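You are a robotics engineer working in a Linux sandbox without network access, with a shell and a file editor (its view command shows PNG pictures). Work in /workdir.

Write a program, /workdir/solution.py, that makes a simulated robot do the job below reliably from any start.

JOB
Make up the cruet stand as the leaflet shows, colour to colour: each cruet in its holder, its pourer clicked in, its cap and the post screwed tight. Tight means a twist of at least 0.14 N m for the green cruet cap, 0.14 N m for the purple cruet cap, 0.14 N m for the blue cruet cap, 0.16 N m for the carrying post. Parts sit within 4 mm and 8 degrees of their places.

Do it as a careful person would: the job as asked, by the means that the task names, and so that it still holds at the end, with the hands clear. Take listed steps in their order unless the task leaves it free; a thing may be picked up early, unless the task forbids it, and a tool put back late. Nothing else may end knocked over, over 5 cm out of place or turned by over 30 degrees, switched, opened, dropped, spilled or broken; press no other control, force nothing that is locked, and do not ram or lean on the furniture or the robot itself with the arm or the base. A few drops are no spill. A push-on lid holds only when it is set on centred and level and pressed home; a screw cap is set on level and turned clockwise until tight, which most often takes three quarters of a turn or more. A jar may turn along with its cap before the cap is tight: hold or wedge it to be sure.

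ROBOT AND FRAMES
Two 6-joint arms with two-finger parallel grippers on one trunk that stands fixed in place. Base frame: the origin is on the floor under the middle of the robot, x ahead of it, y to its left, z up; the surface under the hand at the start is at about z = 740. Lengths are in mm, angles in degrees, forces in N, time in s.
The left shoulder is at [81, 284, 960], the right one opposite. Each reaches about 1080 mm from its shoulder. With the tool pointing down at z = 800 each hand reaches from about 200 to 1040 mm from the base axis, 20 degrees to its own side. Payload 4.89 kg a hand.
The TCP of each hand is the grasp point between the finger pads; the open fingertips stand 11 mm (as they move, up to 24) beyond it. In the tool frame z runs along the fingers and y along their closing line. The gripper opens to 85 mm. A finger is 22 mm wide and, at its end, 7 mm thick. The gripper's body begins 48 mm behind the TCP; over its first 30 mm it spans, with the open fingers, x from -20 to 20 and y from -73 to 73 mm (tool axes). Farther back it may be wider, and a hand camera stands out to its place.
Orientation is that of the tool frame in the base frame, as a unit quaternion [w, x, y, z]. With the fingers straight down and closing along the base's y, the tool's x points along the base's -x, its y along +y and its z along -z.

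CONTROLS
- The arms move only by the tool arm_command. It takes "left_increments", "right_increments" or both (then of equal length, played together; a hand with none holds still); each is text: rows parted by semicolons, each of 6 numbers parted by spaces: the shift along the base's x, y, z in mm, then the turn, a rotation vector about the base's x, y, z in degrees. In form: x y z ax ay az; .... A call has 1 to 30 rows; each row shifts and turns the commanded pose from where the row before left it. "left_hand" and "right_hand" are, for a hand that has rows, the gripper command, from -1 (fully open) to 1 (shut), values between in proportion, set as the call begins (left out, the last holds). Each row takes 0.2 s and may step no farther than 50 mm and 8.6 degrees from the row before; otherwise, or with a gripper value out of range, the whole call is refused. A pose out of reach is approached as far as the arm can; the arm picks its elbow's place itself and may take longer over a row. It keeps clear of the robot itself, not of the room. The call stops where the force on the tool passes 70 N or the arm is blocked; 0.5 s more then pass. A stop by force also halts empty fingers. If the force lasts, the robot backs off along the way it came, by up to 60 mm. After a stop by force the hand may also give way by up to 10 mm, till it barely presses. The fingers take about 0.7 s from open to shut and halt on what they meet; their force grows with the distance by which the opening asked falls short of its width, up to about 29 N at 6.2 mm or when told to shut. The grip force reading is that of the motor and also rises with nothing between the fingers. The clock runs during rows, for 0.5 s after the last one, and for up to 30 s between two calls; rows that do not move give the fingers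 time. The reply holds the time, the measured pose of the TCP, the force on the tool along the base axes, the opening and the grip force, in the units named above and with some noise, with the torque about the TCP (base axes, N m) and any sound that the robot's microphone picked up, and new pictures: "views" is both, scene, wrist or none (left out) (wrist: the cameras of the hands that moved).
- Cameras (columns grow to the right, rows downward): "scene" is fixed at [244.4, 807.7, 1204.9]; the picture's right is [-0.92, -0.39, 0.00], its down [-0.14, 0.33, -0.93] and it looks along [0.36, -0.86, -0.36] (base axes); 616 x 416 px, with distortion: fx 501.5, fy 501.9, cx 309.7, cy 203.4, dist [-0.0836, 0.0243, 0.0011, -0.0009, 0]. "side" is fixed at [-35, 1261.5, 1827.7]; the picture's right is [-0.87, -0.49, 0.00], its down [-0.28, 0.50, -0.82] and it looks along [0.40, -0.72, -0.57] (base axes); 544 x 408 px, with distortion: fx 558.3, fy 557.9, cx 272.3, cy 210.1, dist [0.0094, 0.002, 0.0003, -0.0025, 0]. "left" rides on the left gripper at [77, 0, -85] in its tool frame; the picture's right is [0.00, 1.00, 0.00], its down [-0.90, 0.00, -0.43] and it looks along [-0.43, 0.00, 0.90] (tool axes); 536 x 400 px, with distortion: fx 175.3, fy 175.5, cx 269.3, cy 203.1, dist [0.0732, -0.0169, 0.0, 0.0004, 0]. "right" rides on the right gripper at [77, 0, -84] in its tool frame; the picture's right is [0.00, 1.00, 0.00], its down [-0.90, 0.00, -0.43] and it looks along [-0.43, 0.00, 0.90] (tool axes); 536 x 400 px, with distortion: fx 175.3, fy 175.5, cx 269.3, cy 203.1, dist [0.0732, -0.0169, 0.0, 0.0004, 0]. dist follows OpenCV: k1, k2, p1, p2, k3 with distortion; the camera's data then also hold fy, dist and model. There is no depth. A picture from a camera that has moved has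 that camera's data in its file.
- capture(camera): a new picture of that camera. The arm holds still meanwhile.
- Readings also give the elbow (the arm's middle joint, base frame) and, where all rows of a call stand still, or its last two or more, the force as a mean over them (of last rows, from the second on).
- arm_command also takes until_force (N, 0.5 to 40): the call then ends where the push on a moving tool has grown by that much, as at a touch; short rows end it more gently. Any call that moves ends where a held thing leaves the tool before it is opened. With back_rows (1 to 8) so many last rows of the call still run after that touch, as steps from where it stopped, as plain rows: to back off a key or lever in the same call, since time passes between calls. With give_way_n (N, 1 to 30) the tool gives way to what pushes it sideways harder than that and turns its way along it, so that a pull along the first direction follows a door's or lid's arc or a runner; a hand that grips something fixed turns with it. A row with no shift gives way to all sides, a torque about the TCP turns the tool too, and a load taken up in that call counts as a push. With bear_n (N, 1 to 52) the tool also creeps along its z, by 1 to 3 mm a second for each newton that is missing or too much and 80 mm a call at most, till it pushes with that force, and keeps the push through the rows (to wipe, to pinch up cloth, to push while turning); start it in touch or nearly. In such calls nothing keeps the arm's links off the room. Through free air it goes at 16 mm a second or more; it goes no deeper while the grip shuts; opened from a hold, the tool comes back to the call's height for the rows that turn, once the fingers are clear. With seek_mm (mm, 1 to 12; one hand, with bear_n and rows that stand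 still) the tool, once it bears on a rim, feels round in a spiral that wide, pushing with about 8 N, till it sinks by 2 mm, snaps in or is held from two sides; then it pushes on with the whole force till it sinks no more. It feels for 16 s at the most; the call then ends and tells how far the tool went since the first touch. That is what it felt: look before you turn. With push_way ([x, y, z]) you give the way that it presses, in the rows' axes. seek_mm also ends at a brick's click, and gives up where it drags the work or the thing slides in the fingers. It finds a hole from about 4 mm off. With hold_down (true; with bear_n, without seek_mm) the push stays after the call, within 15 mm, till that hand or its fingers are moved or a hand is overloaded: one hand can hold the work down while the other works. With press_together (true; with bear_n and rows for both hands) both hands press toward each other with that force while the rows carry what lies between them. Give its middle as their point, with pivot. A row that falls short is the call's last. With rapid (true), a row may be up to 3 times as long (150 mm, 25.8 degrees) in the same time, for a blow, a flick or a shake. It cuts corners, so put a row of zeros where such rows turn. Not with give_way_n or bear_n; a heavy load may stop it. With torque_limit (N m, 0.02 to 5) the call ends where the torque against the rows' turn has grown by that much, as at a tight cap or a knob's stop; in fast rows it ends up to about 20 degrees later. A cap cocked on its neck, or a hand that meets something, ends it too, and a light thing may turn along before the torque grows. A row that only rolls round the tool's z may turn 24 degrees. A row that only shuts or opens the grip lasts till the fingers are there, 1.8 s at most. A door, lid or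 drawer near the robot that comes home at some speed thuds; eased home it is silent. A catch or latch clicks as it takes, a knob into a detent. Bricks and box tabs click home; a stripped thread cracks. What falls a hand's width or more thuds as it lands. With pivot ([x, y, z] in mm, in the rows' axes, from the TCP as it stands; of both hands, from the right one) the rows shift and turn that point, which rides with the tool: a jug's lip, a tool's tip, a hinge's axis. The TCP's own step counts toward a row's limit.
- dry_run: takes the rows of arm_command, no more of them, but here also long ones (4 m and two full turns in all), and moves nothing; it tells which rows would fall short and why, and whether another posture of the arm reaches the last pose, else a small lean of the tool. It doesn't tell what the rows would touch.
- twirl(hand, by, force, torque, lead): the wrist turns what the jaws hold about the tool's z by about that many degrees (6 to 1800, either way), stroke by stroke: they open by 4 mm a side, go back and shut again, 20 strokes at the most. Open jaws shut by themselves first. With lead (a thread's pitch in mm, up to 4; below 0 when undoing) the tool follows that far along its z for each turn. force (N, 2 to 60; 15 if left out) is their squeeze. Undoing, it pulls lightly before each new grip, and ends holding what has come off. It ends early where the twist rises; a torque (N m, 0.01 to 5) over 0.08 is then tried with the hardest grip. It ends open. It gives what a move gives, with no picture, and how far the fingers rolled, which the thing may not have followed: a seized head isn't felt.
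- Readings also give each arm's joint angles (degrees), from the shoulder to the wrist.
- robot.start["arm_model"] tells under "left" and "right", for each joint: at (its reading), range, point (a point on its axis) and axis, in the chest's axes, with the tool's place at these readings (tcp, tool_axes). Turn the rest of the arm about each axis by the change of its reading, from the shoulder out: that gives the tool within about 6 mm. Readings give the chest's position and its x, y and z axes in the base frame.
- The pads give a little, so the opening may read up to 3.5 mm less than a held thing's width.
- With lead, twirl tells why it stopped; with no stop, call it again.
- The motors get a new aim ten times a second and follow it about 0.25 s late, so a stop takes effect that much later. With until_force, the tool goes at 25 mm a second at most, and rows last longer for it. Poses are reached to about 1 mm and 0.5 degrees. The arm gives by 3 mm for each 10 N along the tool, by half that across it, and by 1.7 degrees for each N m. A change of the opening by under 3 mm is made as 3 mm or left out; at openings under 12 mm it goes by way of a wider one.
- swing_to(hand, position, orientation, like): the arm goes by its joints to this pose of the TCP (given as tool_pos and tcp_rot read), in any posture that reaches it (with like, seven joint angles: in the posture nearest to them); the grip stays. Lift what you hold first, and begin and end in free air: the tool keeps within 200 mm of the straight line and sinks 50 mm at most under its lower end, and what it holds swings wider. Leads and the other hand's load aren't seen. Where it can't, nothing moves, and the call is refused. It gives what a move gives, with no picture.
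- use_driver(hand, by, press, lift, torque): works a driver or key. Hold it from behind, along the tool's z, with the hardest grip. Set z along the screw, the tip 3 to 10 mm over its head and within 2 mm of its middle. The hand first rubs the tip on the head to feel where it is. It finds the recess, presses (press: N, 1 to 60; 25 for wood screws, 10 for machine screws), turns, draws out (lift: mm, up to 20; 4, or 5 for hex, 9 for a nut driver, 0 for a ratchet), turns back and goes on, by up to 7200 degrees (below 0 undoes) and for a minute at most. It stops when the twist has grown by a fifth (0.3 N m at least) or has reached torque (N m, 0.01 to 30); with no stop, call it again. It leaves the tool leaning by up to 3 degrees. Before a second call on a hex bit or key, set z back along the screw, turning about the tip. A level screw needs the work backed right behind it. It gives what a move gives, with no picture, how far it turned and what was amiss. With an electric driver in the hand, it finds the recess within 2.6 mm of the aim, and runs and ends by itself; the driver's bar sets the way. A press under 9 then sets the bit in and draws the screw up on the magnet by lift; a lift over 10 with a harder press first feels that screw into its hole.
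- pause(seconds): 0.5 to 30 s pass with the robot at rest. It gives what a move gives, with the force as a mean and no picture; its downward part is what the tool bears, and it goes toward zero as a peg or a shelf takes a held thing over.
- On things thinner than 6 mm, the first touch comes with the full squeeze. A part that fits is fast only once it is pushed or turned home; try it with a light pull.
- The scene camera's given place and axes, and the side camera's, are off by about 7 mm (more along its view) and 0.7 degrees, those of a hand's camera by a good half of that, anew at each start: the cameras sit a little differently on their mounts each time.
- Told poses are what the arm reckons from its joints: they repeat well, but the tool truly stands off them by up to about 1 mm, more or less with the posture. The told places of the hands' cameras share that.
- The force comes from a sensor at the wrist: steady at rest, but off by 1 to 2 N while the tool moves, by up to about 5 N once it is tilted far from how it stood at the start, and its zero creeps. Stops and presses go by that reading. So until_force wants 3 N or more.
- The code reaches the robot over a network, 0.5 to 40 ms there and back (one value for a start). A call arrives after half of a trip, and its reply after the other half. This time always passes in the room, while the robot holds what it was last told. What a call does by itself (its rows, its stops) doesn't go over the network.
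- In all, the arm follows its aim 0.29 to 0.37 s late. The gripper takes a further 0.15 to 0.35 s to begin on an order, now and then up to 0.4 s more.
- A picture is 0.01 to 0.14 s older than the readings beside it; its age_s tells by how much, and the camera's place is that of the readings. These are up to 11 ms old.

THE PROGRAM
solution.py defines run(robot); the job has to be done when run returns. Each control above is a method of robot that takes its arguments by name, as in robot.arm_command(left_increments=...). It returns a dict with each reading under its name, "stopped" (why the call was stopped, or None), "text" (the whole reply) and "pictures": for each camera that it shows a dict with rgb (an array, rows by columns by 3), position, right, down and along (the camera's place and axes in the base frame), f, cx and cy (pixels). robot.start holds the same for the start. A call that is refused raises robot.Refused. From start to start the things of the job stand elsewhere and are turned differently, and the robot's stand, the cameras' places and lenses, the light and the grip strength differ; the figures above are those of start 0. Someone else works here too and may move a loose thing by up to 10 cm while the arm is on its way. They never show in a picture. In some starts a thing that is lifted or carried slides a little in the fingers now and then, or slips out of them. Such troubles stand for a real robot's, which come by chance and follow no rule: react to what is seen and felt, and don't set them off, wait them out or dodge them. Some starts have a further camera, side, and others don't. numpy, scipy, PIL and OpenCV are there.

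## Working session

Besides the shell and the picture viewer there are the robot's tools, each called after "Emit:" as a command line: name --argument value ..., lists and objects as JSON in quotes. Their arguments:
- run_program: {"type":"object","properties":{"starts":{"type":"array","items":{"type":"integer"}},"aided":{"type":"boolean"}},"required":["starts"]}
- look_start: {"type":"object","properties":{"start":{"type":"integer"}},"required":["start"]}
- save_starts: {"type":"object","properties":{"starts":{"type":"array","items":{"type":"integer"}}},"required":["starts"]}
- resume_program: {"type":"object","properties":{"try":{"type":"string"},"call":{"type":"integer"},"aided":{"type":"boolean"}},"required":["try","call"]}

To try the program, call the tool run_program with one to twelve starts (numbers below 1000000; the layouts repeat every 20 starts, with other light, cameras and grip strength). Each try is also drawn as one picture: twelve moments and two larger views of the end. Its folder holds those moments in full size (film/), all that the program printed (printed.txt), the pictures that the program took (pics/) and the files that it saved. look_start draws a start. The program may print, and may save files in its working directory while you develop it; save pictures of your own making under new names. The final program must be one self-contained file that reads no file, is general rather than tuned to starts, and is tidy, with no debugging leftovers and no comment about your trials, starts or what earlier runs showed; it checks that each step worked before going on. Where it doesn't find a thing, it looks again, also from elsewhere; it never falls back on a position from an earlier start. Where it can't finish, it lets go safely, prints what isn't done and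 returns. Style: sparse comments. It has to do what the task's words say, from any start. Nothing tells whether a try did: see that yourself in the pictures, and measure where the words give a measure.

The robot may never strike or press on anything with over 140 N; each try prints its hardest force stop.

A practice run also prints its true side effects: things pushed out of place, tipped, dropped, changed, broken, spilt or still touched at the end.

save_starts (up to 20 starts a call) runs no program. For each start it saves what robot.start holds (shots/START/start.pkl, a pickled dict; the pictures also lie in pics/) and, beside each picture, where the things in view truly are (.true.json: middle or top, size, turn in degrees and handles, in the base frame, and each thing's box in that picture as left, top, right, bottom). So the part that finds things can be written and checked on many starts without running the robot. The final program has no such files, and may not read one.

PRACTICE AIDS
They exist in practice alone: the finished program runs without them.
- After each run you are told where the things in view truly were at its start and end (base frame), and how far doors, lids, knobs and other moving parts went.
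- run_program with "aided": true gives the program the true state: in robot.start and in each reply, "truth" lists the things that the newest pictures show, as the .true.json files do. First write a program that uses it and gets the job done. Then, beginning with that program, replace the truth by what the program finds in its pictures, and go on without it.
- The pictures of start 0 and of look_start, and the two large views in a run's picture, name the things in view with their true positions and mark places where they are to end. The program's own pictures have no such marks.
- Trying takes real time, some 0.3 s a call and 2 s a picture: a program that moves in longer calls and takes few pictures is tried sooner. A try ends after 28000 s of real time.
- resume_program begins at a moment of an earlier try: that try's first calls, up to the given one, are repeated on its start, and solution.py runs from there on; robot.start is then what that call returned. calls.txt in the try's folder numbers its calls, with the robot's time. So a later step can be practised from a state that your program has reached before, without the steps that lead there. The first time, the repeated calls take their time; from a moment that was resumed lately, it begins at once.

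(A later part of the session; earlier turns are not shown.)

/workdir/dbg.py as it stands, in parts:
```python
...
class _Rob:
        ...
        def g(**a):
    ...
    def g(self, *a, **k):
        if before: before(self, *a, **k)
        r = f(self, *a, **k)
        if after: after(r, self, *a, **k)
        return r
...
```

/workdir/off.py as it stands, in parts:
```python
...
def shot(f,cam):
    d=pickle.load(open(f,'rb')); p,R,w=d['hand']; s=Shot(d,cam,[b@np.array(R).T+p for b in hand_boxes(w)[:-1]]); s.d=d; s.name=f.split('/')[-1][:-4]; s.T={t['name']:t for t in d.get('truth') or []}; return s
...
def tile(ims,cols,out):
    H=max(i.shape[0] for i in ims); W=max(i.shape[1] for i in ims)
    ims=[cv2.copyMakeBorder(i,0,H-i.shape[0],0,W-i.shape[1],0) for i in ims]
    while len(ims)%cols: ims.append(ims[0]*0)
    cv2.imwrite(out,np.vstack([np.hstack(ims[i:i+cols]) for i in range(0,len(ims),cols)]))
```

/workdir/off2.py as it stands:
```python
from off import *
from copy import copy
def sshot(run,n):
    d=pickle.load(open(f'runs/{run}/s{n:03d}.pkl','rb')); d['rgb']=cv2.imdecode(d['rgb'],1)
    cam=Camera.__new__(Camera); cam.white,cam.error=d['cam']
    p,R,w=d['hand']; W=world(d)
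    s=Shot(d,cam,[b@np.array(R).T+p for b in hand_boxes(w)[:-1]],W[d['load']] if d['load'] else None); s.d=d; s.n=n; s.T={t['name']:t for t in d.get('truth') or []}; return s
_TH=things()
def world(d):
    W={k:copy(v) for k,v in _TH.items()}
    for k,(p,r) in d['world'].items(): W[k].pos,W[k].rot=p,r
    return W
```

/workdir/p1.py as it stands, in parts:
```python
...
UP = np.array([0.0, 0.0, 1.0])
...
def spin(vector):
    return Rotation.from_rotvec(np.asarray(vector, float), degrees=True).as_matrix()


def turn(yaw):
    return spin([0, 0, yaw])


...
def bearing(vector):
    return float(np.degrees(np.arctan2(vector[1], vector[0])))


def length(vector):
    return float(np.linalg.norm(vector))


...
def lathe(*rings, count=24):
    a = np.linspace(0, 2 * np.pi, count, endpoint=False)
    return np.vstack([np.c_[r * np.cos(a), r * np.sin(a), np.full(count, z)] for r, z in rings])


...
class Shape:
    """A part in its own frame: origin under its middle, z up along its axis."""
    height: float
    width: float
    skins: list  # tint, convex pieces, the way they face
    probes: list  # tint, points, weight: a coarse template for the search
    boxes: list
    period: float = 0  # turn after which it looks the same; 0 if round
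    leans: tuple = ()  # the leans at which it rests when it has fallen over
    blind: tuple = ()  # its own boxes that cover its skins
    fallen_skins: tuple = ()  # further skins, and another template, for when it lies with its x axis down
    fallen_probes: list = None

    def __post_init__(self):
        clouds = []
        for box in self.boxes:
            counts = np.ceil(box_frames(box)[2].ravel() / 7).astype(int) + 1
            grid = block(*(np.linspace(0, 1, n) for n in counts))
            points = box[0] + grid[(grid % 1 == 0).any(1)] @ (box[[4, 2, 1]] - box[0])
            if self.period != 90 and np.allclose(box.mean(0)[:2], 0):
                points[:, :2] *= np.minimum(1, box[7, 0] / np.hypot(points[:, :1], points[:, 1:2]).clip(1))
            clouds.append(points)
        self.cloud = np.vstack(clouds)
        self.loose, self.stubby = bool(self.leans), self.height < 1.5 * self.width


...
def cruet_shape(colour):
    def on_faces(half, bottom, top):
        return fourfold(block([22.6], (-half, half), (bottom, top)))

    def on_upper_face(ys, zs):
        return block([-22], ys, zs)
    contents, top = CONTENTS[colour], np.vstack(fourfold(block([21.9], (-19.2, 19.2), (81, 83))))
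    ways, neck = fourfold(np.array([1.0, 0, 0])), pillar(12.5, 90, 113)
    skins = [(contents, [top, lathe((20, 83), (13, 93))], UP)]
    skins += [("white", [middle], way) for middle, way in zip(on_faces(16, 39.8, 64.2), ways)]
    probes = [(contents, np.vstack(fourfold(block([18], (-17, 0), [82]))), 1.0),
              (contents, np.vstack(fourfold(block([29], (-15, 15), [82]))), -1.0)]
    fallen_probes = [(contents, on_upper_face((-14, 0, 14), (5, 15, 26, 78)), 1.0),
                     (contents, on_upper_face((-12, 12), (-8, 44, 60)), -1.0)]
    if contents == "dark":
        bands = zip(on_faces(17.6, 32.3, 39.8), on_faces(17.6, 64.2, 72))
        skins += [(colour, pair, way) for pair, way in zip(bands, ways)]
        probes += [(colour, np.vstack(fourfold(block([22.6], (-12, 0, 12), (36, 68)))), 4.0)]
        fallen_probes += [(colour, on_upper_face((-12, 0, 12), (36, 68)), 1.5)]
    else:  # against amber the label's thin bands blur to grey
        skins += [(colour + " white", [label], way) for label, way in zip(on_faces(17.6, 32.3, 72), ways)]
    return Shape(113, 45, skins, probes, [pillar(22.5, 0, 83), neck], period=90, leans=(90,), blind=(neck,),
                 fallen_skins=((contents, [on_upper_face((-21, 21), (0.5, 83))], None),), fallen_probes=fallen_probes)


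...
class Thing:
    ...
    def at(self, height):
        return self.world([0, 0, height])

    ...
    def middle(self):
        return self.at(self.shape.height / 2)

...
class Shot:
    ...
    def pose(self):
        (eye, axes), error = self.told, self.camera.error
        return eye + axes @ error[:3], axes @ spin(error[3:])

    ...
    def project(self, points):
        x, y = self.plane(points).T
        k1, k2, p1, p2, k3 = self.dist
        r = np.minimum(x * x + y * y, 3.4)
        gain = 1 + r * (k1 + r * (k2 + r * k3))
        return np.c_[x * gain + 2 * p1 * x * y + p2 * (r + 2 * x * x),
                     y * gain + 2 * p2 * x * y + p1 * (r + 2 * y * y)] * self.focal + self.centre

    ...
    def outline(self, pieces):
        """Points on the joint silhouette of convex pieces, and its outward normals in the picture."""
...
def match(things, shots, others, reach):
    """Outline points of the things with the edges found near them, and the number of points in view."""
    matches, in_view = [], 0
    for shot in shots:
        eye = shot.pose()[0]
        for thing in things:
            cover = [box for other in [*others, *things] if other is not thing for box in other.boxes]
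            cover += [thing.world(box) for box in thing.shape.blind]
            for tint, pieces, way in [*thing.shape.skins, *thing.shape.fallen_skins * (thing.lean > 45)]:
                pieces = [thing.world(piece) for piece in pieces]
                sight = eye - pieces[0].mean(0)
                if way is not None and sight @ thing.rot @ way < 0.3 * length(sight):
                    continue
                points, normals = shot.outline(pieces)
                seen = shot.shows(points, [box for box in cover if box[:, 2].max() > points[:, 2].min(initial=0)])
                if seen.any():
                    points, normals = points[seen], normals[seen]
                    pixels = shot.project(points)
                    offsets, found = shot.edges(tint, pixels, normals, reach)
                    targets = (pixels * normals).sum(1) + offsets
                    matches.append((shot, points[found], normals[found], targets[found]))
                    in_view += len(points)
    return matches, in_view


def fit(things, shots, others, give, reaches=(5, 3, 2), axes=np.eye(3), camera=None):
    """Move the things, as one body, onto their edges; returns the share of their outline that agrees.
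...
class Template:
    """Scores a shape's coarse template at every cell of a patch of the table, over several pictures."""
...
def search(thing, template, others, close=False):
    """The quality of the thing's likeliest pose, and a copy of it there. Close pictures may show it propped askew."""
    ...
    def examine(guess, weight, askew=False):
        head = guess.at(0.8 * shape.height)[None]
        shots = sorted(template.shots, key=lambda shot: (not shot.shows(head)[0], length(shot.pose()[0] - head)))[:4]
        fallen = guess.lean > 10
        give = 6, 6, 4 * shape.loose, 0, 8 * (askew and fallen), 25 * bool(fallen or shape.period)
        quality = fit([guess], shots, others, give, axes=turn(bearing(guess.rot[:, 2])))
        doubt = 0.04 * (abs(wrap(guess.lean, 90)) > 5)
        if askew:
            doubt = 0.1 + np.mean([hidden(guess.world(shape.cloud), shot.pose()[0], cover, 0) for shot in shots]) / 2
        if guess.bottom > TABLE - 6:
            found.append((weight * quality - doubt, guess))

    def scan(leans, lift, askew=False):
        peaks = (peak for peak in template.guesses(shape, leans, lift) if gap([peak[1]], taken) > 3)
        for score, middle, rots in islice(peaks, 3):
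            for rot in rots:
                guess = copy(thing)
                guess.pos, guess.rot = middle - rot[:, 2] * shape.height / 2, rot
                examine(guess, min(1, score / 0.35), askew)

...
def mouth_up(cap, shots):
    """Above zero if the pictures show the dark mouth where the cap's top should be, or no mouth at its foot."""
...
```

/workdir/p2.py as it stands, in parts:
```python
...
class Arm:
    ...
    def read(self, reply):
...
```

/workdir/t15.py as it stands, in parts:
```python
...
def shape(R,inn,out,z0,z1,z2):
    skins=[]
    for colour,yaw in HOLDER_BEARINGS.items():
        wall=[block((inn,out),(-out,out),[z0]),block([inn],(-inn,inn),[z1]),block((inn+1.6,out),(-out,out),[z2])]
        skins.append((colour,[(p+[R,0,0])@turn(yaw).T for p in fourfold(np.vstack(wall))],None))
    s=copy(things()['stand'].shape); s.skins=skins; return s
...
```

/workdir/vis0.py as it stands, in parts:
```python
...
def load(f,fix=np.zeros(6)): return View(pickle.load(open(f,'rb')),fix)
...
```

Emit:
run_program --starts '[240,241,243,245,246,247,249,250,252,254,256,257]' --aided true

```text
start 240: the program ran to its end; ended at 655 s after 390 calls; force stops 0; side effects: none; picture: runs/020_start240/film.png
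truly, at the start (base frame, mm): cruet stand middle [647.0, 73.0, 758.0], turned -96.0 degrees; light soy cruet middle [569.0, 269.0, 800.0], turned -80.0 degrees; dark soy cruet middle [553.0, 368.0, 800.0], turned -80.0 degrees; vinegar cruet middle [668.0, 286.0, 800.0], turned -80.0 degrees; green pourer middle [555.0, -97.0, 758.0], turned 90.0 degrees; green cruet cap middle [650.0, -165.0, 764.0], turned 90.0 degrees; purple pourer middle [555.0, -165.0, 758.0], turned 90.0 degrees; purple cruet cap middle [650.0, -233.0, 764.0], turned 90.0 degrees; blue pourer middle [559.0, -314.0, 751.0], turned 126.0 degrees; blue cruet cap middle [650.0, -97.0, 764.0], turned 90.0 degrees; carrying post middle [655.0, 390.0, 839.0], turned 100.0 degrees; cream tray middle [610.0, 327.0, 752.0], turned -80.0 degrees; orange tray middle [605.0, -165.0, 747.0], turned -90.0 degrees; leaflet middle [880.0, 85.0, 873.0], turned -90.0 degrees
truly, at the end (base frame, mm): cruet stand middle [647.0, 73.0, 758.0], turned -96.0 degrees; light soy cruet middle [548.0, 243.0, 772.0], turned 83.0 degrees; dark soy cruet middle [563.0, 71.0, 782.0], turned -110.0 degrees; vinegar cruet middle [486.0, 109.0, 762.0], turned -10.0 degrees; green pourer middle [524.0, -142.0, 756.0], turned 133.0 degrees; green cruet cap middle [650.0, -165.0, 764.0], turned 90.0 degrees; purple pourer middle [622.0, -221.0, 755.0], turned 110.0 degrees; purple cruet cap middle [650.0, -233.0, 764.0], turned 90.0 degrees; blue pourer middle [559.0, -314.0, 751.0], turned 126.0 degrees; blue cruet cap middle [651.0, -15.0, 773.0], turned 4.0 degrees; carrying post middle [599.0, 329.0, 758.0], turned 92.0 degrees; cream tray middle [610.0, 329.0, 752.0], turned -80.0 degrees; orange tray middle [605.0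, -165.0, 747.0], turned -90.0 degrees
the green pourer left the fingers
the purple pourer left the fingers
no clear way within reach of the left arm
the blue cap left the fingers
the post left the fingers
the blue cruet left the fingers
the blue cruet slid down in the fingers
the blue cruet left the fingers
the purple cruet left the fingers
the purple cruet left the fingers
the green cruet left the fingers
the green cruet left the fingers
Not done: blue cruet, green cruet, purple cruet, post, blue cap, green cap, purple cap, blue pourer, green pourer, purple pourer

start 241: the program ran to its end; ended at 595 s after 346 calls; force stops 0; side effects: none; picture: runs/020_start241/film.png
truly, at the start (base frame, mm): cruet stand middle [619.0, -10.0, 758.0], turned -90.0 degrees; light soy cruet middle [606.0, 230.0, 800.0], turned -108.0 degrees; dark soy cruet middle [636.0, 325.0, 800.0], turned -108.0 degrees; vinegar cruet middle [701.0, 200.0, 800.0], turned -108.0 degrees; green pourer middle [605.0, -197.0, 758.0], turned 90.0 degrees; green cruet cap middle [700.0, -265.0, 764.0], turned 90.0 degrees; purple pourer middle [605.0, -265.0, 758.0], turned 90.0 degrees; purple cruet cap middle [700.0, -333.0, 764.0], turned 90.0 degrees; blue pourer middle [563.0, -286.0, 755.0], turned -70.0 degrees; blue cruet cap middle [700.0, -197.0, 764.0], turned 90.0 degrees; carrying post middle [738.0, 298.0, 839.0], turned 72.0 degrees; cream tray middle [669.0, 263.0, 752.0], turned -108.0 degrees; orange tray middle [655.0, -265.0, 747.0], turned -90.0 degrees
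truly, at the end (base frame, mm): cruet stand middle [672.0, -50.0, 758.0], turned -86.0 degrees; light soy cruet middle [696.0, 92.0, 762.0], turned -135.0 degrees; dark soy cruet middle [496.0, -58.0, 762.0], turned 90.0 degrees; vinegar cruet middle [574.0, 63.0, 796.0], turned -97.0 degrees; green pourer middle [575.0, -262.0, 756.0], turned 142.0 degrees; green cruet cap middle [701.0, -270.0, 764.0], turned 92.0 degrees; purple pourer middle [625.0, -215.0, 758.0], turned 100.0 degrees; purple cruet cap middle [645.0, -269.0, 761.0], turned 141.0 degrees; blue pourer middle [563.0, -286.0, 755.0], turned -70.0 degrees; blue cruet cap middle [702.0, -187.0, 764.0], turned 85.0 degrees; carrying post middle [775.0, 190.0, 835.0], turned 88.0 degrees; orange tray middle [655.0, -265.0, 747.0], turned -90.0 degrees; cream tray middle [669.0, 263.0, 752.0], turned -107.0 degrees
the green pourer left the fingers
the purple pourer left the fingers
the purple cap left the fingers
the post left the fingers
the blue cruet left the fingers
the blue cruet slid down in the fingers
the blue cruet left the fingers
the purple cruet left the fingers
the green cruet left the fingers
Not done: blue cruet, green cruet, purple cruet, post, blue cap, green cap, purple cap, blue pourer, green pourer, purple pourer

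start 243: the program ran to its end; ended at 548 s after 337 calls; force stops 0; side effects: none; picture: runs/020_start243/film.png
truly, at the start (base frame, mm): cruet stand middle [602.0, -11.0, 758.0], turned -99.0 degrees; light soy cruet middle [557.0, 188.0, 800.0], turned -87.0 degrees; dark soy cruet middle [553.0, 288.0, 800.0], turned -87.0 degrees; vinegar cruet middle [657.0, 193.0, 800.0], turned -87.0 degrees; green pourer middle [559.0, -188.0, 758.0], turned 87.0 degrees; green cruet cap middle [650.0, -261.0, 764.0], turned 87.0 degrees; purple pourer middle [555.0, -256.0, 758.0], turned 87.0 degrees; purple cruet cap middle [646.0, -329.0, 764.0], turned 87.0 degrees; blue pourer middle [541.0, -349.0, 755.0], turned -30.0 degrees; blue cruet cap middle [654.0, -194.0, 764.0], turned 87.0 degrees; carrying post middle [657.0, 298.0, 839.0], turned 93.0 degrees; cream tray middle [605.0, 240.0, 752.0], turned -87.0 degrees; leaflet middle [841.0, -6.0, 873.0], turned -89.0 degrees; orange tray middle [605.0, -259.0, 747.0], turned -93.0 degrees
truly, at the end (base frame, mm): cruet stand middle [602.0, -11.0, 758.0], turned -99.0 degrees; light soy cruet middle [589.0, 20.0, 804.0], turned -71.0 degrees; dark soy cruet middle [449.0, 51.0, 762.0], turned 108.0 degrees; vinegar cruet middle [646.0, 54.0, 778.0], turned -108.0 degrees; green pourer middle [559.0, -186.0, 758.0], turned 84.0 degrees; green cruet cap middle [650.0, -261.0, 764.0], turned 87.0 degrees; purple pourer middle [625.0, -293.0, 758.0], turned 86.0 degrees; purple cruet cap middle [646.0, -329.0, 764.0], turned 87.0 degrees; blue pourer middle [542.0, -347.0, 756.0], turned 60.0 degrees; blue cruet cap middle [636.0, -189.0, 764.0], turned -54.0 degrees; carrying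 post middle [729.0, 167.0, 835.0], turned 94.0 degrees; orange tray middle [605.0, -259.0, 747.0], turned -93.0 degrees; cream tray middle [605.0, 240.0, 752.0], turned -87.0 degrees
the green pourer left the fingers
the purple pourer left the fingers
the blue cap left the fingers
the post left the fingers
the blue cruet left the fingers
the purple cruet left the fingers
the purple cruet left the fingers
the purple cruet left the fingers
the green cruet left the fingers
Not done: blue cruet, green cruet, purple cruet, post, blue cap, green cap, purple cap, blue pourer, green pourer, purple pourer

start 245: the program ran to its end; ended at 599 s after 329 calls; force stops 0; side effects: none; picture: runs/020_start245/film.png
truly, at the start (base frame, mm): cruet stand middle [732.0, -33.0, 758.0], turned -91.0 degrees; light soy cruet middle [734.0, 211.0, 800.0], turned -96.0 degrees; dark soy cruet middle [743.0, 310.0, 800.0], turned -96.0 degrees; vinegar cruet middle [833.0, 201.0, 800.0], turned -96.0 degrees; green pourer middle [705.0, -197.0, 758.0], turned 90.0 degrees; green cruet cap middle [800.0, -265.0, 764.0], turned 90.0 degrees; purple pourer middle [705.0, -265.0, 758.0], turned 90.0 degrees; purple cruet cap middle [800.0, -333.0, 764.0], turned 90.0 degrees; blue pourer middle [697.0, -342.0, 755.0], turned 119.0 degrees; blue cruet cap middle [800.0, -197.0, 764.0], turned 90.0 degrees; carrying post middle [848.0, 305.0, 839.0], turned 84.0 degrees; orange tray middle [755.0, -265.0, 747.0], turned -90.0 degrees
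truly, at the end (base frame, mm): cruet stand middle [732.0, -33.0, 758.0], turned -91.0 degrees; light soy cruet middle [827.0, 115.0, 762.0], turned -81.0 degrees; dark soy cruet middle [627.0, 174.0, 762.0], turned 124.0 degrees; vinegar cruet middle [778.0, -41.0, 798.0], turned -179.0 degrees; green pourer middle [746.0, -260.0, 756.0], turned 16.0 degrees; green cruet cap middle [800.0, -265.0, 764.0], turned 90.0 degrees; purple pourer middle [705.0, -265.0, 758.0], turned 90.0 degrees; purple cruet cap middle [765.0, -196.0, 764.0], turned 90.0 degrees; blue pourer middle [699.0, -341.0, 755.0], turned 29.0 degrees; blue cruet cap middle [800.0, -197.0, 764.0], turned 90.0 degrees; carrying post middle [731.0, 284.0, 757.0], turned -91.0 degrees
the green pourer left the fingers
no clear way within reach of the left arm
no clear way within reach of the left arm
the purple cap left the fingers
the post left the fingers
the blue cruet left the fingers
the blue cruet slid down in the fingers
the blue cruet slid down in the fingers
the blue cruet left the fingers
the purple cruet left the fingers
the green cruet left the fingers
Not done: blue cruet, green cruet, purple cruet, post, blue cap, green cap, purple cap, blue pourer, green pourer, purple pourer

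start 246: the program ran to its end; ended at 505 s after 304 calls; force stops 0; side effects: none; picture: runs/020_start246/film.png
truly, at the start (base frame, mm): cruet stand middle [651.0, 19.0, 758.0], turned -91.0 degrees; light soy cruet middle [551.0, 254.0, 800.0], turned -94.0 degrees; dark soy cruet middle [559.0, 354.0, 800.0], turned -94.0 degrees; vinegar cruet middle [651.0, 246.0, 800.0], turned -94.0 degrees; green pourer middle [574.0, -153.0, 758.0], turned 93.0 degrees; green cruet cap middle [672.0, -217.0, 764.0], turned 93.0 degrees; purple pourer middle [577.0, -221.0, 758.0], turned 93.0 degrees; purple cruet cap middle [676.0, -285.0, 764.0], turned 93.0 degrees; blue pourer middle [548.0, -304.0, 755.0], turned 52.0 degrees; blue cruet cap middle [669.0, -149.0, 764.0], turned 93.0 degrees; carrying post middle [664.0, 350.0, 839.0], turned 86.0 degrees; orange tray middle [627.0, -219.0, 747.0], turned -87.0 degrees; cream tray middle [605.0, 300.0, 752.0], turned -94.0 degrees; leaflet middle [872.0, 75.0, 873.0], turned -90.0 degrees
truly, at the end (base frame, mm): cruet stand middle [651.0, 18.0, 758.0], turned -92.0 degrees; light soy cruet middle [606.0, 190.0, 777.0], turned -94.0 degrees; dark soy cruet middle [509.0, 163.0, 762.0], turned -81.0 degrees; vinegar cruet middle [688.0, 155.0, 770.0], turned 42.0 degrees; green pourer middle [590.0, -290.0, 756.0], turned -95.0 degrees; green cruet cap middle [673.0, -211.0, 764.0], turned 96.0 degrees; purple pourer middle [593.0, -172.0, 758.0], turned 102.0 degrees; purple cruet cap middle [670.0, -267.0, 761.0], turned 173.0 degrees; blue pourer middle [550.0, -305.0, 756.0], turned -38.0 degrees; blue cruet cap middle [669.0, -149.0, 764.0], turned 93.0 degrees; carrying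 post middle [787.0, 239.0, 812.0], turned 76.0 degrees; cream tray middle [604.0, 303.0, 752.0], turned -94.0 degrees; orange tray middle [627.0, -219.0, 747.0], turned -87.0 degrees
the green pourer left the fingers
the purple pourer left the fingers
the purple cap left the fingers
the post left the fingers
the blue cruet slid down in the fingers
the blue cruet left the fingers
the purple cruet slid down in the fingers
the purple cruet left the fingers
the green cruet left the fingers
Not done: blue cruet, green cruet, purple cruet, post, blue cap, green cap, purple cap, blue pourer, green pourer, purple pourer

start 247: the program ran to its end; ended at 510 s after 315 calls; force stops 0; side effects: none; picture: runs/020_start247/film.png
truly, at the start (base frame, mm): cruet stand middle [599.0, -62.0, 758.0], turned -89.0 degrees; light soy cruet middle [557.0, 143.0, 800.0], turned -89.0 degrees; dark soy cruet middle [556.0, 243.0, 800.0], turned -89.0 degrees; vinegar cruet middle [657.0, 144.0, 800.0], turned -89.0 degrees; green pourer middle [571.0, -233.0, 758.0], turned 85.0 degrees; green cruet cap middle [660.0, -308.0, 764.0], turned 85.0 degrees; purple pourer middle [566.0, -301.0, 758.0], turned 85.0 degrees; purple cruet cap middle [655.0, -376.0, 764.0], turned 85.0 degrees; blue pourer middle [465.0, -434.0, 751.0], turned -23.0 degrees; blue cruet cap middle [666.0, -241.0, 764.0], turned 85.0 degrees; carrying post middle [660.0, 249.0, 839.0], turned 91.0 degrees; orange tray middle [615.0, -305.0, 747.0], turned -95.0 degrees; cream tray middle [606.0, 193.0, 752.0], turned -89.0 degrees; leaflet middle [863.0, -98.0, 873.0], turned -87.0 degrees
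truly, at the end (base frame, mm): cruet stand middle [599.0, -62.0, 758.0], turned -89.0 degrees; light soy cruet middle [535.0, 113.0, 771.0], turned -85.0 degrees; dark soy cruet middle [300.0, 127.0, 762.0], turned -119.0 degrees; vinegar cruet middle [754.0, 53.0, 762.0], turned -65.0 degrees; green pourer middle [413.0, -142.0, 752.0], turned -166.0 degrees; green cruet cap middle [647.0, -283.0, 764.0], turned 80.0 degrees; purple pourer middle [584.0, -205.0, 757.0], turned 97.0 degrees; purple cruet cap middle [655.0, -376.0, 764.0], turned 85.0 degrees; blue pourer middle [465.0, -434.0, 751.0], turned -23.0 degrees; blue cruet cap middle [666.0, -240.0, 764.0], turned 85.0 degrees; carrying post middle [733.0, 135.0, 835.0], turned 91.0 degrees; orange tray middle [615.0, -305.0, 747.0], turned -95.0 degrees; cream tray middle [607.0, 193.0, 752.0], turned -89.0 degrees
the green pourer left the fingers
the purple pourer left the fingers
the green cap left the fingers
the post left the fingers
the blue cruet left the fingers
the purple cruet left the fingers
the green cruet slid down in the fingers
the green cruet slid down in the fingers
the green cruet left the fingers
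Not done: blue cruet, green cruet, purple cruet, post, blue cap, green cap, purple cap, blue pourer, green pourer, purple pourer

start 249: the program ran to its end; ended at 577 s after 327 calls; force stops 0; side effects: none; picture: runs/020_start249/film.png
truly, at the start (base frame, mm): cruet stand middle [642.0, -115.0, 758.0], turned -4.0 degrees; light soy cruet middle [672.0, 77.0, 800.0], turned -90.0 degrees; dark soy cruet middle [672.0, 177.0, 800.0], turned -90.0 degrees; vinegar cruet middle [772.0, 77.0, 800.0], turned -90.0 degrees; green pourer middle [655.0, -297.0, 758.0], turned 90.0 degrees; green cruet cap middle [750.0, -365.0, 764.0], turned 90.0 degrees; purple pourer middle [655.0, -365.0, 758.0], turned 90.0 degrees; purple cruet cap middle [750.0, -433.0, 764.0], turned 90.0 degrees; blue pourer middle [619.0, -447.0, 755.0], turned 126.0 degrees; blue cruet cap middle [750.0, -297.0, 764.0], turned 90.0 degrees; carrying post middle [777.0, 182.0, 839.0], turned 90.0 degrees; orange tray middle [705.0, -365.0, 747.0], turned -90.0 degrees; cream tray middle [722.0, 127.0, 752.0], turned -90.0 degrees
truly, at the end (base frame, mm): cruet stand middle [642.0, -115.0, 758.0], turned -4.0 degrees; light soy cruet middle [735.0, -87.0, 778.0], turned -94.0 degrees; dark soy cruet middle [683.0, -161.0, 798.0], turned -138.0 degrees; vinegar cruet middle [750.0, -21.0, 762.0], turned -106.0 degrees; green pourer middle [724.0, -292.0, 757.0], turned 63.0 degrees; green cruet cap middle [750.0, -365.0, 764.0], turned 90.0 degrees; purple pourer middle [643.0, -314.0, 756.0], turned -71.0 degrees; purple cruet cap middle [688.0, -347.0, 761.0], turned 75.0 degrees; blue pourer middle [618.0, -448.0, 756.0], turned -144.0 degrees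; blue cruet cap middle [750.0, -297.0, 764.0], turned 90.0 degrees; carrying post middle [603.0, 41.0, 758.0], turned -69.0 degrees; orange tray middle [705.0, -365.0, 747.0], turned -90.0 degrees
the green pourer left the fingers
the purple pourer left the fingers
the purple cap left the fingers
the post left the fingers
the purple cruet left the fingers
the purple cruet left the fingers
the green cruet left the fingers
the blue cruet left the fingers
Not done: blue cruet, green cruet, purple cruet, post, blue cap, green cap, purple cap, blue pourer, green pourer, purple pourer

start 250: the program ran to its end; ended at 577 s after 342 calls; force stops 0; side effects: none; picture: runs/020_start250/film.png
truly, at the start (base frame, mm): cruet stand middle [702.0, -57.0, 758.0], turned -98.0 degrees; light soy cruet middle [655.0, 135.0, 800.0], turned -90.0 degrees; dark soy cruet middle [655.0, 235.0, 800.0], turned -90.0 degrees; vinegar cruet middle [755.0, 135.0, 800.0], turned -90.0 degrees; green pourer middle [668.0, -243.0, 758.0], turned 87.0 degrees; green cruet cap middle [759.0, -316.0, 764.0], turned 87.0 degrees; purple pourer middle [664.0, -311.0, 758.0], turned 87.0 degrees; purple cruet cap middle [755.0, -384.0, 764.0], turned 87.0 degrees; blue pourer middle [657.0, -392.0, 755.0], turned -170.0 degrees; blue cruet cap middle [763.0, -249.0, 764.0], turned 87.0 degrees; carrying post middle [760.0, 240.0, 839.0], turned 90.0 degrees; orange tray middle [714.0, -314.0, 747.0], turned -93.0 degrees; cream tray middle [705.0, 185.0, 752.0], turned -90.0 degrees; leaflet middle [953.0, -178.0, 873.0], turned -91.0 degrees
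truly, at the end (base frame, mm): cruet stand middle [702.0, -57.0, 758.0], turned -98.0 degrees; light soy cruet middle [582.0, -35.0, 762.0], turned -70.0 degrees; dark soy cruet middle [501.0, -4.0, 762.0], turned -98.0 degrees; vinegar cruet middle [755.0, 30.0, 800.0], turned -125.0 degrees; green pourer middle [671.0, -231.0, 757.0], turned 89.0 degrees; green cruet cap middle [759.0, -316.0, 764.0], turned 87.0 degrees; purple pourer middle [673.0, -189.0, 755.0], turned -1.0 degrees; purple cruet cap middle [756.0, -384.0, 764.0], turned 86.0 degrees; blue pourer middle [658.0, -394.0, 756.0], turned -80.0 degrees; blue cruet cap middle [763.0, -249.0, 764.0], turned 87.0 degrees; carrying post middle [683.0, 199.0, 762.0], turned 99.0 degrees; orange tray middle [714.0, -314.0, 747.0], turned -93.0 degrees
the green pourer left the fingers
the purple pourer left the fingers
the purple cap left the fingers
the post left the fingers
the blue cruet left the fingers
the purple cruet left the fingers
the green cruet slid down in the fingers
the green cruet left the fingers
the green cruet left the fingers
Not done: blue cruet, green cruet, purple cruet, post, blue cap, green cap, purple cap, blue pourer, green pourer, purple pourer

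start 252: the program ran to its end; ended at 522 s after 321 calls; force stops 0; side effects: none; picture: runs/020_start252/film.png
truly, at the start (base frame, mm): cruet stand middle [631.0, -10.0, 758.0], turned -95.0 degrees; light soy cruet middle [554.0, 189.0, 800.0], turned -89.0 degrees; dark soy cruet middle [551.0, 289.0, 800.0], turned -89.0 degrees; vinegar cruet middle [654.0, 192.0, 800.0], turned -89.0 degrees; green pourer middle [570.0, -204.0, 758.0], turned 80.0 degrees; green cruet cap middle [652.0, -288.0, 764.0], turned 80.0 degrees; purple pourer middle [559.0, -271.0, 758.0], turned 80.0 degrees; purple cruet cap middle [640.0, -355.0, 764.0], turned 80.0 degrees; blue pourer middle [466.0, -378.0, 751.0], turned -84.0 degrees; blue cruet cap middle [664.0, -221.0, 764.0], turned 80.0 degrees; carrying post middle [656.0, 297.0, 839.0], turned 91.0 degrees; orange tray middle [608.0, -280.0, 747.0], turned -100.0 degrees; cream tray middle [602.0, 240.0, 752.0], turned -89.0 degrees
truly, at the end (base frame, mm): cruet stand middle [631.0, -10.0, 758.0], turned -95.0 degrees; light soy cruet middle [467.0, 108.0, 769.0], turned -97.0 degrees; dark soy cruet middle [596.0, 81.0, 797.0], turned -65.0 degrees; vinegar cruet middle [536.0, 200.0, 766.0], turned -84.0 degrees; green pourer middle [577.0, -202.0, 756.0], turned 1.0 degrees; green cruet cap middle [639.0, -267.0, 761.0], turned -45.0 degrees; purple pourer middle [585.0, -271.0, 756.0], turned -100.0 degrees; purple cruet cap middle [640.0, -355.0, 764.0], turned 80.0 degrees; blue pourer middle [466.0, -378.0, 751.0], turned -84.0 degrees; blue cruet cap middle [664.0, -219.0, 764.0], turned 76.0 degrees; carrying post middle [751.0, 158.0, 835.0], turned 93.0 degrees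; orange tray middle [608.0, -280.0, 747.0], turned -100.0 degrees; cream tray middle [602.0, 241.0, 752.0], turned -89.0 degrees
the green pourer left the fingers
the purple pourer left the fingers
the green cap left the fingers
the post left the fingers
the blue cruet slid down in the fingers
the blue cruet left the fingers
the purple cruet left the fingers
the green cruet left the fingers
Not done: blue cruet, green cruet, purple cruet, post, blue cap, green cap, purple cap, blue pourer, green pourer, purple pourer

start 254: the program ran to its end; ended at 580 s after 358 calls; force stops 0; side effects: none; picture: runs/020_start254/film.png
truly, at the start (base frame, mm): cruet stand middle [705.0, 36.0, 758.0], turned 11.0 degrees; light soy cruet middle [707.0, 233.0, 800.0], turned -91.0 degrees; dark soy cruet middle [710.0, 333.0, 800.0], turned -91.0 degrees; vinegar cruet middle [807.0, 231.0, 800.0], turned -91.0 degrees; green pourer middle [705.0, -147.0, 758.0], turned 90.0 degrees; green cruet cap middle [800.0, -215.0, 764.0], turned 90.0 degrees; purple pourer middle [705.0, -215.0, 758.0], turned 90.0 degrees; purple cruet cap middle [800.0, -283.0, 764.0], turned 90.0 degrees; blue pourer middle [604.0, -263.0, 751.0], turned 36.0 degrees; blue cruet cap middle [800.0, -147.0, 764.0], turned 90.0 degrees; carrying post middle [815.0, 336.0, 839.0], turned 89.0 degrees; cream tray middle [759.0, 282.0, 752.0], turned -91.0 degrees; orange tray middle [755.0, -215.0, 747.0], turned -90.0 degrees
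truly, at the end (base frame, mm): cruet stand middle [705.0, 36.0, 758.0], turned 11.0 degrees; light soy cruet middle [645.0, 31.0, 797.0], turned -49.0 degrees; dark soy cruet middle [801.0, 115.0, 771.0], turned 38.0 degrees; vinegar cruet middle [692.0, 266.0, 766.0], turned -130.0 degrees; green pourer middle [710.0, -147.0, 756.0], turned -4.0 degrees; green cruet cap middle [775.0, -167.0, 764.0], turned 90.0 degrees; purple pourer middle [702.0, -78.0, 755.0], turned 82.0 degrees; purple cruet cap middle [800.0, -283.0, 764.0], turned 90.0 degrees; blue pourer middle [604.0, -263.0, 751.0], turned 36.0 degrees; blue cruet cap middle [801.0, -146.0, 764.0], turned 89.0 degrees; carrying post middle [761.0, 196.0, 839.0], turned 87.0 degrees
the green pourer left the fingers
the purple pourer left the fingers
the green cap left the fingers
the post left the fingers
the purple cruet left the fingers
the purple cruet left the fingers
the green cruet slid down in the fingers
the green cruet left the fingers
the green cruet slid down in the fingers
the green cruet left the fingers
the blue cruet left the fingers
Not done: blue cruet, green cruet, purple cruet, post, blue cap, green cap, purple cap, blue pourer, green pourer, purple pourer

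start 256: the program ran to its end; ended at 610 s after 343 calls; force stops 0; side effects: none; picture: runs/020_start256/film.png
truly, at the start (base frame, mm): cruet stand middle [689.0, -13.0, 758.0], turned 77.0 degrees; light soy cruet middle [705.0, 185.0, 800.0], turned -90.0 degrees; dark soy cruet middle [705.0, 285.0, 800.0], turned -90.0 degrees; vinegar cruet middle [805.0, 185.0, 800.0], turned -90.0 degrees; green pourer middle [724.0, -214.0, 758.0], turned 95.0 degrees; green cruet cap middle [825.0, -273.0, 764.0], turned 95.0 degrees; purple pourer middle [730.0, -282.0, 758.0], turned 95.0 degrees; purple cruet cap middle [831.0, -341.0, 764.0], turned 95.0 degrees; blue pourer middle [564.0, -313.0, 751.0], turned -92.0 degrees; blue cruet cap middle [818.0, -205.0, 764.0], turned 95.0 degrees; carrying post middle [810.0, 290.0, 839.0], turned 90.0 degrees; orange tray middle [780.0, -277.0, 747.0], turned -85.0 degrees; cream tray middle [755.0, 235.0, 752.0], turned -90.0 degrees
truly, at the end (base frame, mm): cruet stand middle [689.0, -13.0, 758.0], turned 77.0 degrees; light soy cruet middle [611.0, -115.0, 771.0], turned 50.0 degrees; dark soy cruet middle [695.0, -7.0, 797.0], turned 47.0 degrees; vinegar cruet middle [595.0, 106.0, 767.0], turned -86.0 degrees; green pourer middle [738.0, -129.0, 753.0], turned -25.0 degrees; green cruet cap middle [825.0, -271.0, 764.0], turned 95.0 degrees; purple pourer middle [663.0, -154.0, 753.0], turned 43.0 degrees; purple cruet cap middle [791.0, -338.0, 761.0], turned 144.0 degrees; blue pourer middle [564.0, -313.0, 751.0], turned -92.0 degrees; blue cruet cap middle [818.0, -205.0, 764.0], turned 95.0 degrees; carrying post middle [794.0, 250.0, 839.0], turned 90.0 degrees
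the green pourer left the fingers
the purple pourer left the fingers
the purple cap left the fingers
the post left the fingers
the green cruet slid down in the fingers
the green cruet left the fingers
the purple cruet left the fingers
the purple cruet slid down in the fingers
the purple cruet left the fingers
the blue cruet left the fingers
Not done: blue cruet, green cruet, purple cruet, post, blue cap, green cap, purple cap, blue pourer, green pourer, purple pourer

start 257: the program ran to its end; ended at 492 s after 299 calls; force stops 0; side effects: none; picture: runs/020_start257/film.png
truly, at the start (base frame, mm): cruet stand middle [676.0, 26.0, 758.0], turned -88.0 degrees; light soy cruet middle [607.0, 241.0, 800.0], turned -86.0 degrees; dark soy cruet middle [601.0, 341.0, 800.0], turned -86.0 degrees; vinegar cruet middle [707.0, 248.0, 800.0], turned -86.0 degrees; green pourer middle [602.0, -144.0, 758.0], turned 90.0 degrees; green cruet cap middle [697.0, -212.0, 764.0], turned 90.0 degrees; purple pourer middle [602.0, -212.0, 758.0], turned 90.0 degrees; purple cruet cap middle [697.0, -280.0, 764.0], turned 90.0 degrees; blue pourer middle [619.0, -358.0, 751.0], turned -91.0 degrees; blue cruet cap middle [697.0, -144.0, 764.0], turned 90.0 degrees; carrying post middle [705.0, 353.0, 839.0], turned 94.0 degrees; orange tray middle [652.0, -212.0, 747.0], turned -90.0 degrees; cream tray middle [654.0, 295.0, 752.0], turned -86.0 degrees
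truly, at the end (base frame, mm): cruet stand middle [677.0, 26.0, 758.0], turned -88.0 degrees; light soy cruet middle [632.0, 19.0, 798.0], turned -30.0 degrees; dark soy cruet middle [647.0, 153.0, 778.0], turned -86.0 degrees; vinegar cruet middle [798.0, 196.0, 769.0], turned -23.0 degrees; green pourer middle [602.0, -144.0, 758.0], turned 90.0 degrees; green cruet cap middle [697.0, -212.0, 764.0], turned 90.0 degrees; purple pourer middle [630.0, -159.0, 757.0], turned 89.0 degrees; purple cruet cap middle [697.0, -280.0, 764.0], turned 90.0 degrees; blue pourer middle [619.0, -358.0, 751.0], turned -91.0 degrees; blue cruet cap middle [686.0, -59.0, 776.0], turned 89.0 degrees; carrying post middle [705.0, 354.0, 839.0], turned 96.0 degrees; cream tray middle [654.0, 295.0, 752.0], turned -86.0 degrees; orange tray middle [652.0, -212.0, 747.0], turned -90.0 degrees
the green pourer left the fingers
the purple pourer left the fingers
the blue cap left the fingers
the post left the fingers
the blue cruet slid down in the fingers
the blue cruet left the fingers
the purple cruet left the fingers
the green cruet left the fingers
Not done: blue cruet, green cruet, purple cruet, post, blue cap, green cap, purple cap, blue pourer, green pourer, purple pourer
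```

```bash
cd /workdir && cat > t30.py <<'E'
from off2 import *
import sys,re
from multiprocessing import Pool
def samples():
    for f in sorted(glob.glob('runs/020*/log.txt')):
        for l in open(f):
            m=re.search(r'SAMPLE (.*?) (\[[\d, ]+\]) (\[.*?\]) (\S+) (\S+)',l)
            if m: yield f.split('/')[1],m.group(1),eval(m.group(2)),np.array(eval(m.group(3))),float(m.group(4)),float(m.group(5))
def one(a):
    run,name,ns,c,yaw,tilt=a
    shots=[sshot(run,n) for n in ns]; W=world(shots[-1].d); t=W[name]; t.pos=None
    oth=[o for o in W.values() if o is not t and o.pos is not None]
    t0=time.process_time(); tp=Template(shots,c+[7,-5,0],(150,150),2.5); q,g=search(t,tp,oth,True); dt=time.process_time()-t0
    if g.pos is None: return name,False,0,'%s %s NONE'%(run[9:],name),None
    if 'cap' in name and mouth_up(g,shots)>0: g.pos,g.rot=g.at(40),g.rot@spin([0,180,0])
    e=length(g.middle-c); ok=e<5 and abs(g.lean-tilt)<10
    return name,ok,q,'%s %s %s z %d tilt %d: q %.2f lean %d e %.0f cpu %.1f'%(run[9:],name,ns[0],c[2],tilt,q,g.lean,e,dt),(run,name,ns,g.pos,g.rot)
if __name__=='__main__':
    S=[s for s in samples() if len(sys.argv)<2 or sys.argv[1] in s[1]]
    with Pool(2) as p: R=p.map(one,S,1)
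    pickle.dump(R,open('v/t30.pkl','wb'))
    for kind in ('cruet','post','cap','pourer'):
        r=[x for x in R if x[0].endswith(kind)]
        if r:
            print(kind,sum(x[1] for x in r),'of',len(r),'q of good:',np.percentile([x[2] for x in r if x[1]],[0,10,50]).round(2))
            for x in r:
                if not x[1] or x[2]<0.45: print('   ','ok ' if x[1] else 'BAD',x[3])
E
export OMP_NUM_THREADS=1; time timeout 550 python t30.py
```

```text
cruet 33 of 35 q of good: [0.23 0.35 0.52]
    ok  240 purple cruet 93 z 782 tilt 80: q 0.38 lean 78 e 3 cpu 5.9
    ok  243 green cruet 99 z 804 tilt 57: q 0.41 lean 56 e 1 cpu 5.6
    ok  245 blue cruet 68 z 798 tilt 90: q 0.44 lean 90 e 1 cpu 5.0
    ok  246 blue cruet 67 z 771 tilt 97: q 0.23 lean 89 e 3 cpu 5.5
    ok  249 green cruet 83 z 785 tilt 105: q 0.30 lean 106 e 2 cpu 5.6
    ok  252 blue cruet 69 z 773 tilt 98: q 0.43 lean 89 e 3 cpu 5.4
    BAD 252 green cruet 91 z 769 tilt 90: q 0.25 lean 89 e 13 cpu 5.9
    ok  254 purple cruet 69 z 772 tilt 110: q 0.34 lean 108 e 2 cpu 5.8
    BAD 254 green cruet 91 z 797 tilt 68: q 0.43 lean 111 e 10 cpu 5.9
    ok  256 green cruet 67 z 771 tilt 104: q 0.42 lean 104 e 2 cpu 6.1
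    ok  256 blue cruet 93 z 767 tilt 101: q 0.40 lean 100 e 1 cpu 5.7
    ok  257 blue cruet 67 z 769 tilt 90: q 0.23 lean 89 e 2 cpu 5.4
post 10 of 12 q of good: [0.67 0.68 0.81]
    BAD 249 post 53 z 765 tilt 84: q 0.50 lean 88 e 8 cpu 1.6
    BAD 250 post 53 z 762 tilt 85: q 0.66 lean 89 e 9 cpu 0.2
cap 12 of 12 q of good: [0.6  0.64 0.74]
pourer 22 of 22 q of good: [0.64 0.7  0.78]
real	1m55.030s
user	3m42.980s
sys	0m0.462s
```

```bash
cd /workdir && cat > t31.py <<'E'
from off2 import *
import sys
R=pickle.load(open('v/t30.pkl','rb')); ims=[]
def draw2(shot,t,others,sc=2):
    M,n=match([t],[shot],others,2); c=shot.project(t.middle[None])[0].astype(int); h=75
    x0,y0=np.clip(c[0]-h,0,536-2*h),np.clip(c[1]-h,0,400-2*h)
    im=cv2.resize(np.clip(shot.image[y0:y0+2*h,x0:x0+2*h,::-1]*170,0,255).astype(np.uint8),None,fx=sc,fy=sc,interpolation=cv2.INTER_CUBIC)
    P=lambda p:tuple(np.round((p-[x0,y0]+.5)*sc-.5).astype(int))
    for _,ps,way in [*t.shape.skins,*t.shape.fallen_skins*(t.lean>45)]:
        ps=[t.world(p) for p in ps]; s=shot.pose()[0]-ps[0].mean(0)
        if way is not None and s@t.rot@way<.3*length(s): continue
        for p in shot.project(shot.outline(ps)[0]): cv2.circle(im,P(p),0,(0,0,255),-1)
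    for _,p,nn,tg in M:
        for a,b,c in zip(shot.project(p),nn,tg):
            if abs(c-a@b)<1: cv2.circle(im,P(a),1,(0,255,0),-1)
    return np.ascontiguousarray(im)
for r in sorted([r for r in R if r[4] and r[0].endswith(sys.argv[1])],key=lambda r:(r[1],r[2]))[:int(sys.argv[2])]:
    run,name,ns,pos,rot=r[4]; print(r[3])
    for n in ns:
        s=sshot(run,n); W=world(s.d); t=W[name]; t.pos,t.rot=pos,rot
        ims.append(draw2(s,t,[o for o in W.values() if o is not t and o.pos is not None]))
tile(ims,4,'v/a.png')
E
OMP_NUM_THREADS=1 python t31.py cruet 5
```

```text
252 green cruet 91 z 769 tilt 90: q 0.25 lean 89 e 13 cpu 5.9
254 green cruet 91 z 797 tilt 68: q 0.43 lean 111 e 10 cpu 5.9
257 blue cruet 67 z 769 tilt 90: q 0.23 lean 89 e 2 cpu 5.4
246 blue cruet 67 z 771 tilt 97: q 0.23 lean 89 e 3 cpu 5.5
249 green cruet 83 z 785 tilt 105: q 0.30 lean 106 e 2 cpu 5.6
```

View /workdir/v/a.png

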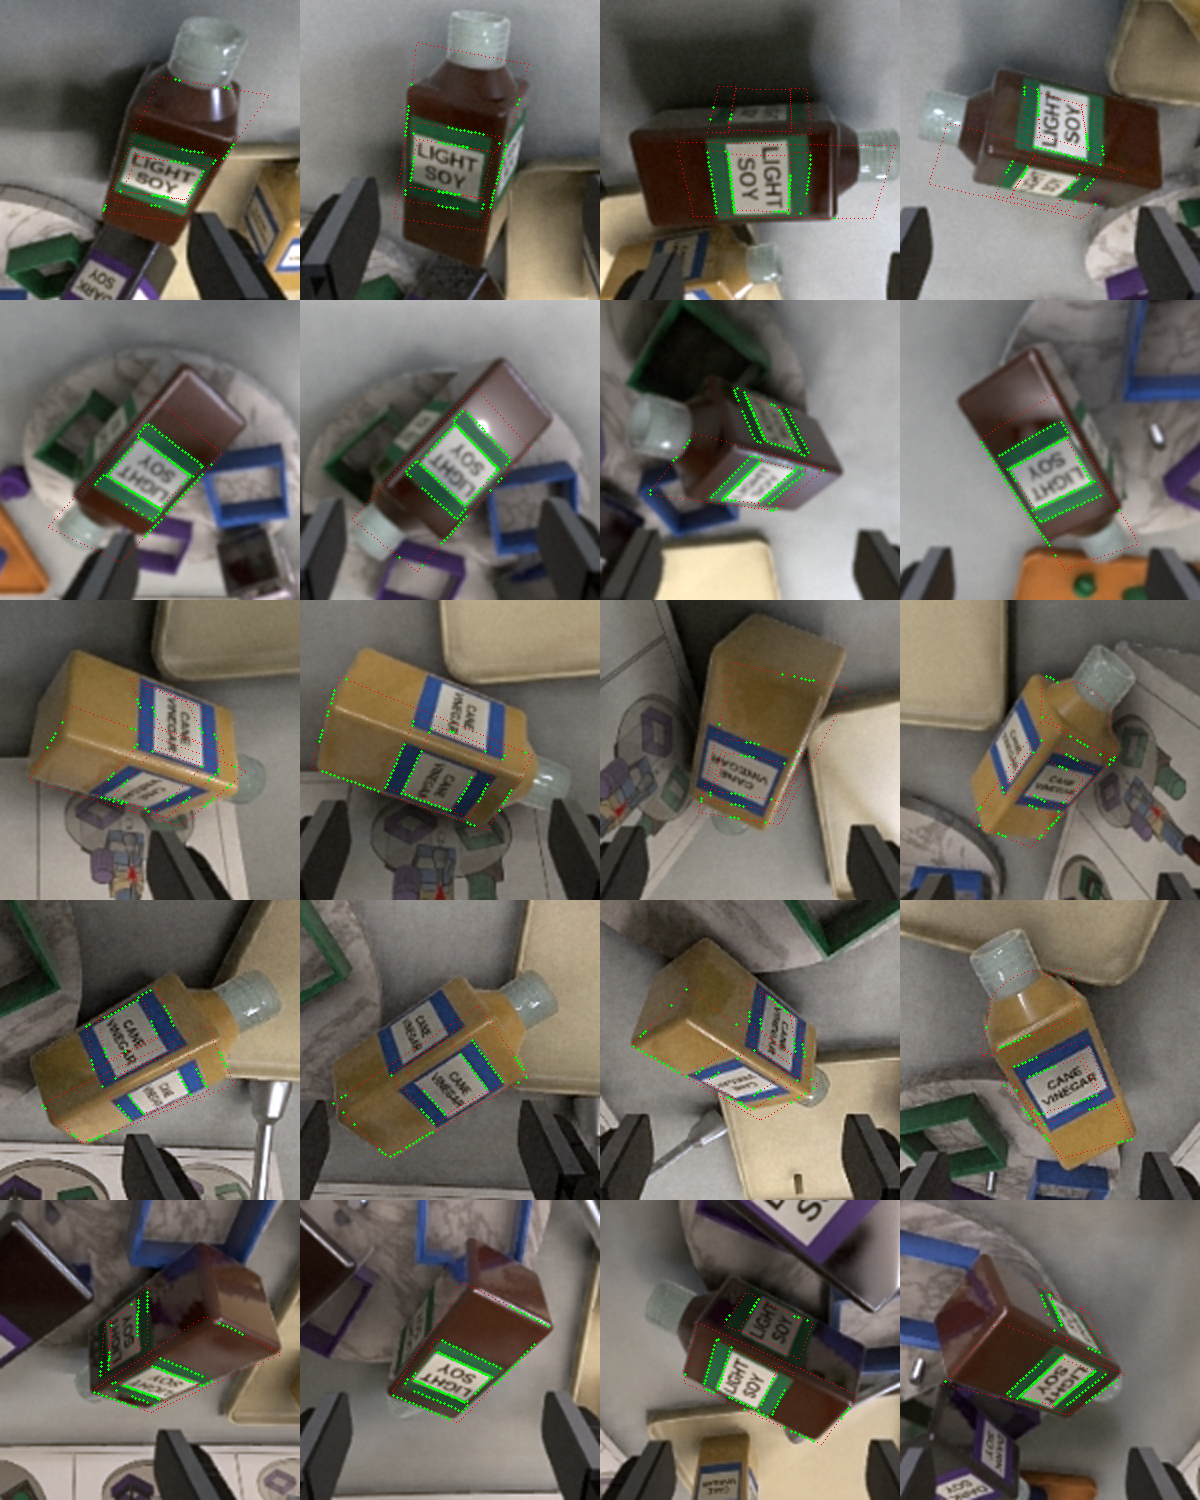

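```bash
cd /workdir && cp p1.py p1_020.py && cp p2.py p2_020.py && python - <<'E'
s=open('p1.py').read()
def rep(a,b):
    global s
    assert s.count(a)==1,a
    s=s.replace(a,b)
rep("""    fallen_skins: tuple = ()  # further skins, and another template, for when it lies with its x axis down
""","""    fallen_skins: list = None  # other skins, and another template, for when it lies with its x axis down
""")
rep("""    skins = [(contents, [top, lathe((20, 83), (13, 93))], UP)]
""","""    body, shoulder = np.vstack([top, top * [1, 1, 0]]), lathe((20, 83), (13, 93))
    skins = [(contents, [top, shoulder], UP)]
""")
rep("""fallen_skins=((contents, [on_upper_face((-21, 21), (0.5, 83))], None),), fallen_probes=fallen_probes)""",
"""fallen_skins=[(contents, [body, shoulder], None), *skins[1:]], fallen_probes=fallen_probes)""")
rep("""in [*thing.shape.skins, *thing.shape.fallen_skins * (thing.lean > 45)]:""","""in thing.lean > 45 and thing.shape.fallen_skins or thing.shape.skins:""")
rep("""        give = 6, 6, 4 * shape.loose, 0, 8 * (askew and fallen), 25 * bool(fallen or shape.period)
        quality = fit([guess], shots, others, give, axes=turn(bearing(guess.rot[:, 2])))
""","""        tipping = 8 * (askew and fallen)
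        give = 6, 6, 4 * shape.loose, 2 * tipping * bool(shape.period), tipping, 25 * bool(fallen or shape.period)
        quality = fit([guess], shots, others, give, (8, 5, 3, 2)[not askew:], turn(bearing(guess.rot[:, 2])))
""")
rep("""            for rot in rots:
                guess = copy(thing)
                guess.pos, guess.rot = middle - rot[:, 2] * shape.height / 2, rot
""","""            for rot, roll in product(rots, (0, 30, 60) if askew and shape.period else (0,)):
                guess = copy(thing)
                guess.pos, guess.rot = middle - rot[:, 2] * shape.height / 2, rot @ turn(roll)
""")
open('p1.py','w').write(s)
E
sed -i 's/in \[\*t.shape.skins,\*t.shape.fallen_skins\*(t.lean>45)\]/in (t.lean>45 and t.shape.fallen_skins or t.shape.skins)/' t31.py
export OMP_NUM_THREADS=1; time timeout 570 python t30.py cruet
```

```text
cruet 35 of 35 q of good: [0.43 0.46 0.54]
    ok  252 blue cruet 69 z 773 tilt 98: q 0.43 lean 89 e 3 cpu 17.1
    ok  254 purple cruet 69 z 772 tilt 110: q 0.45 lean 107 e 1 cpu 16.9
    ok  256 blue cruet 93 z 767 tilt 101: q 0.44 lean 99 e 1 cpu 16.7
real	4m51.830s
user	9m27.710s
sys	0m0.238s
```

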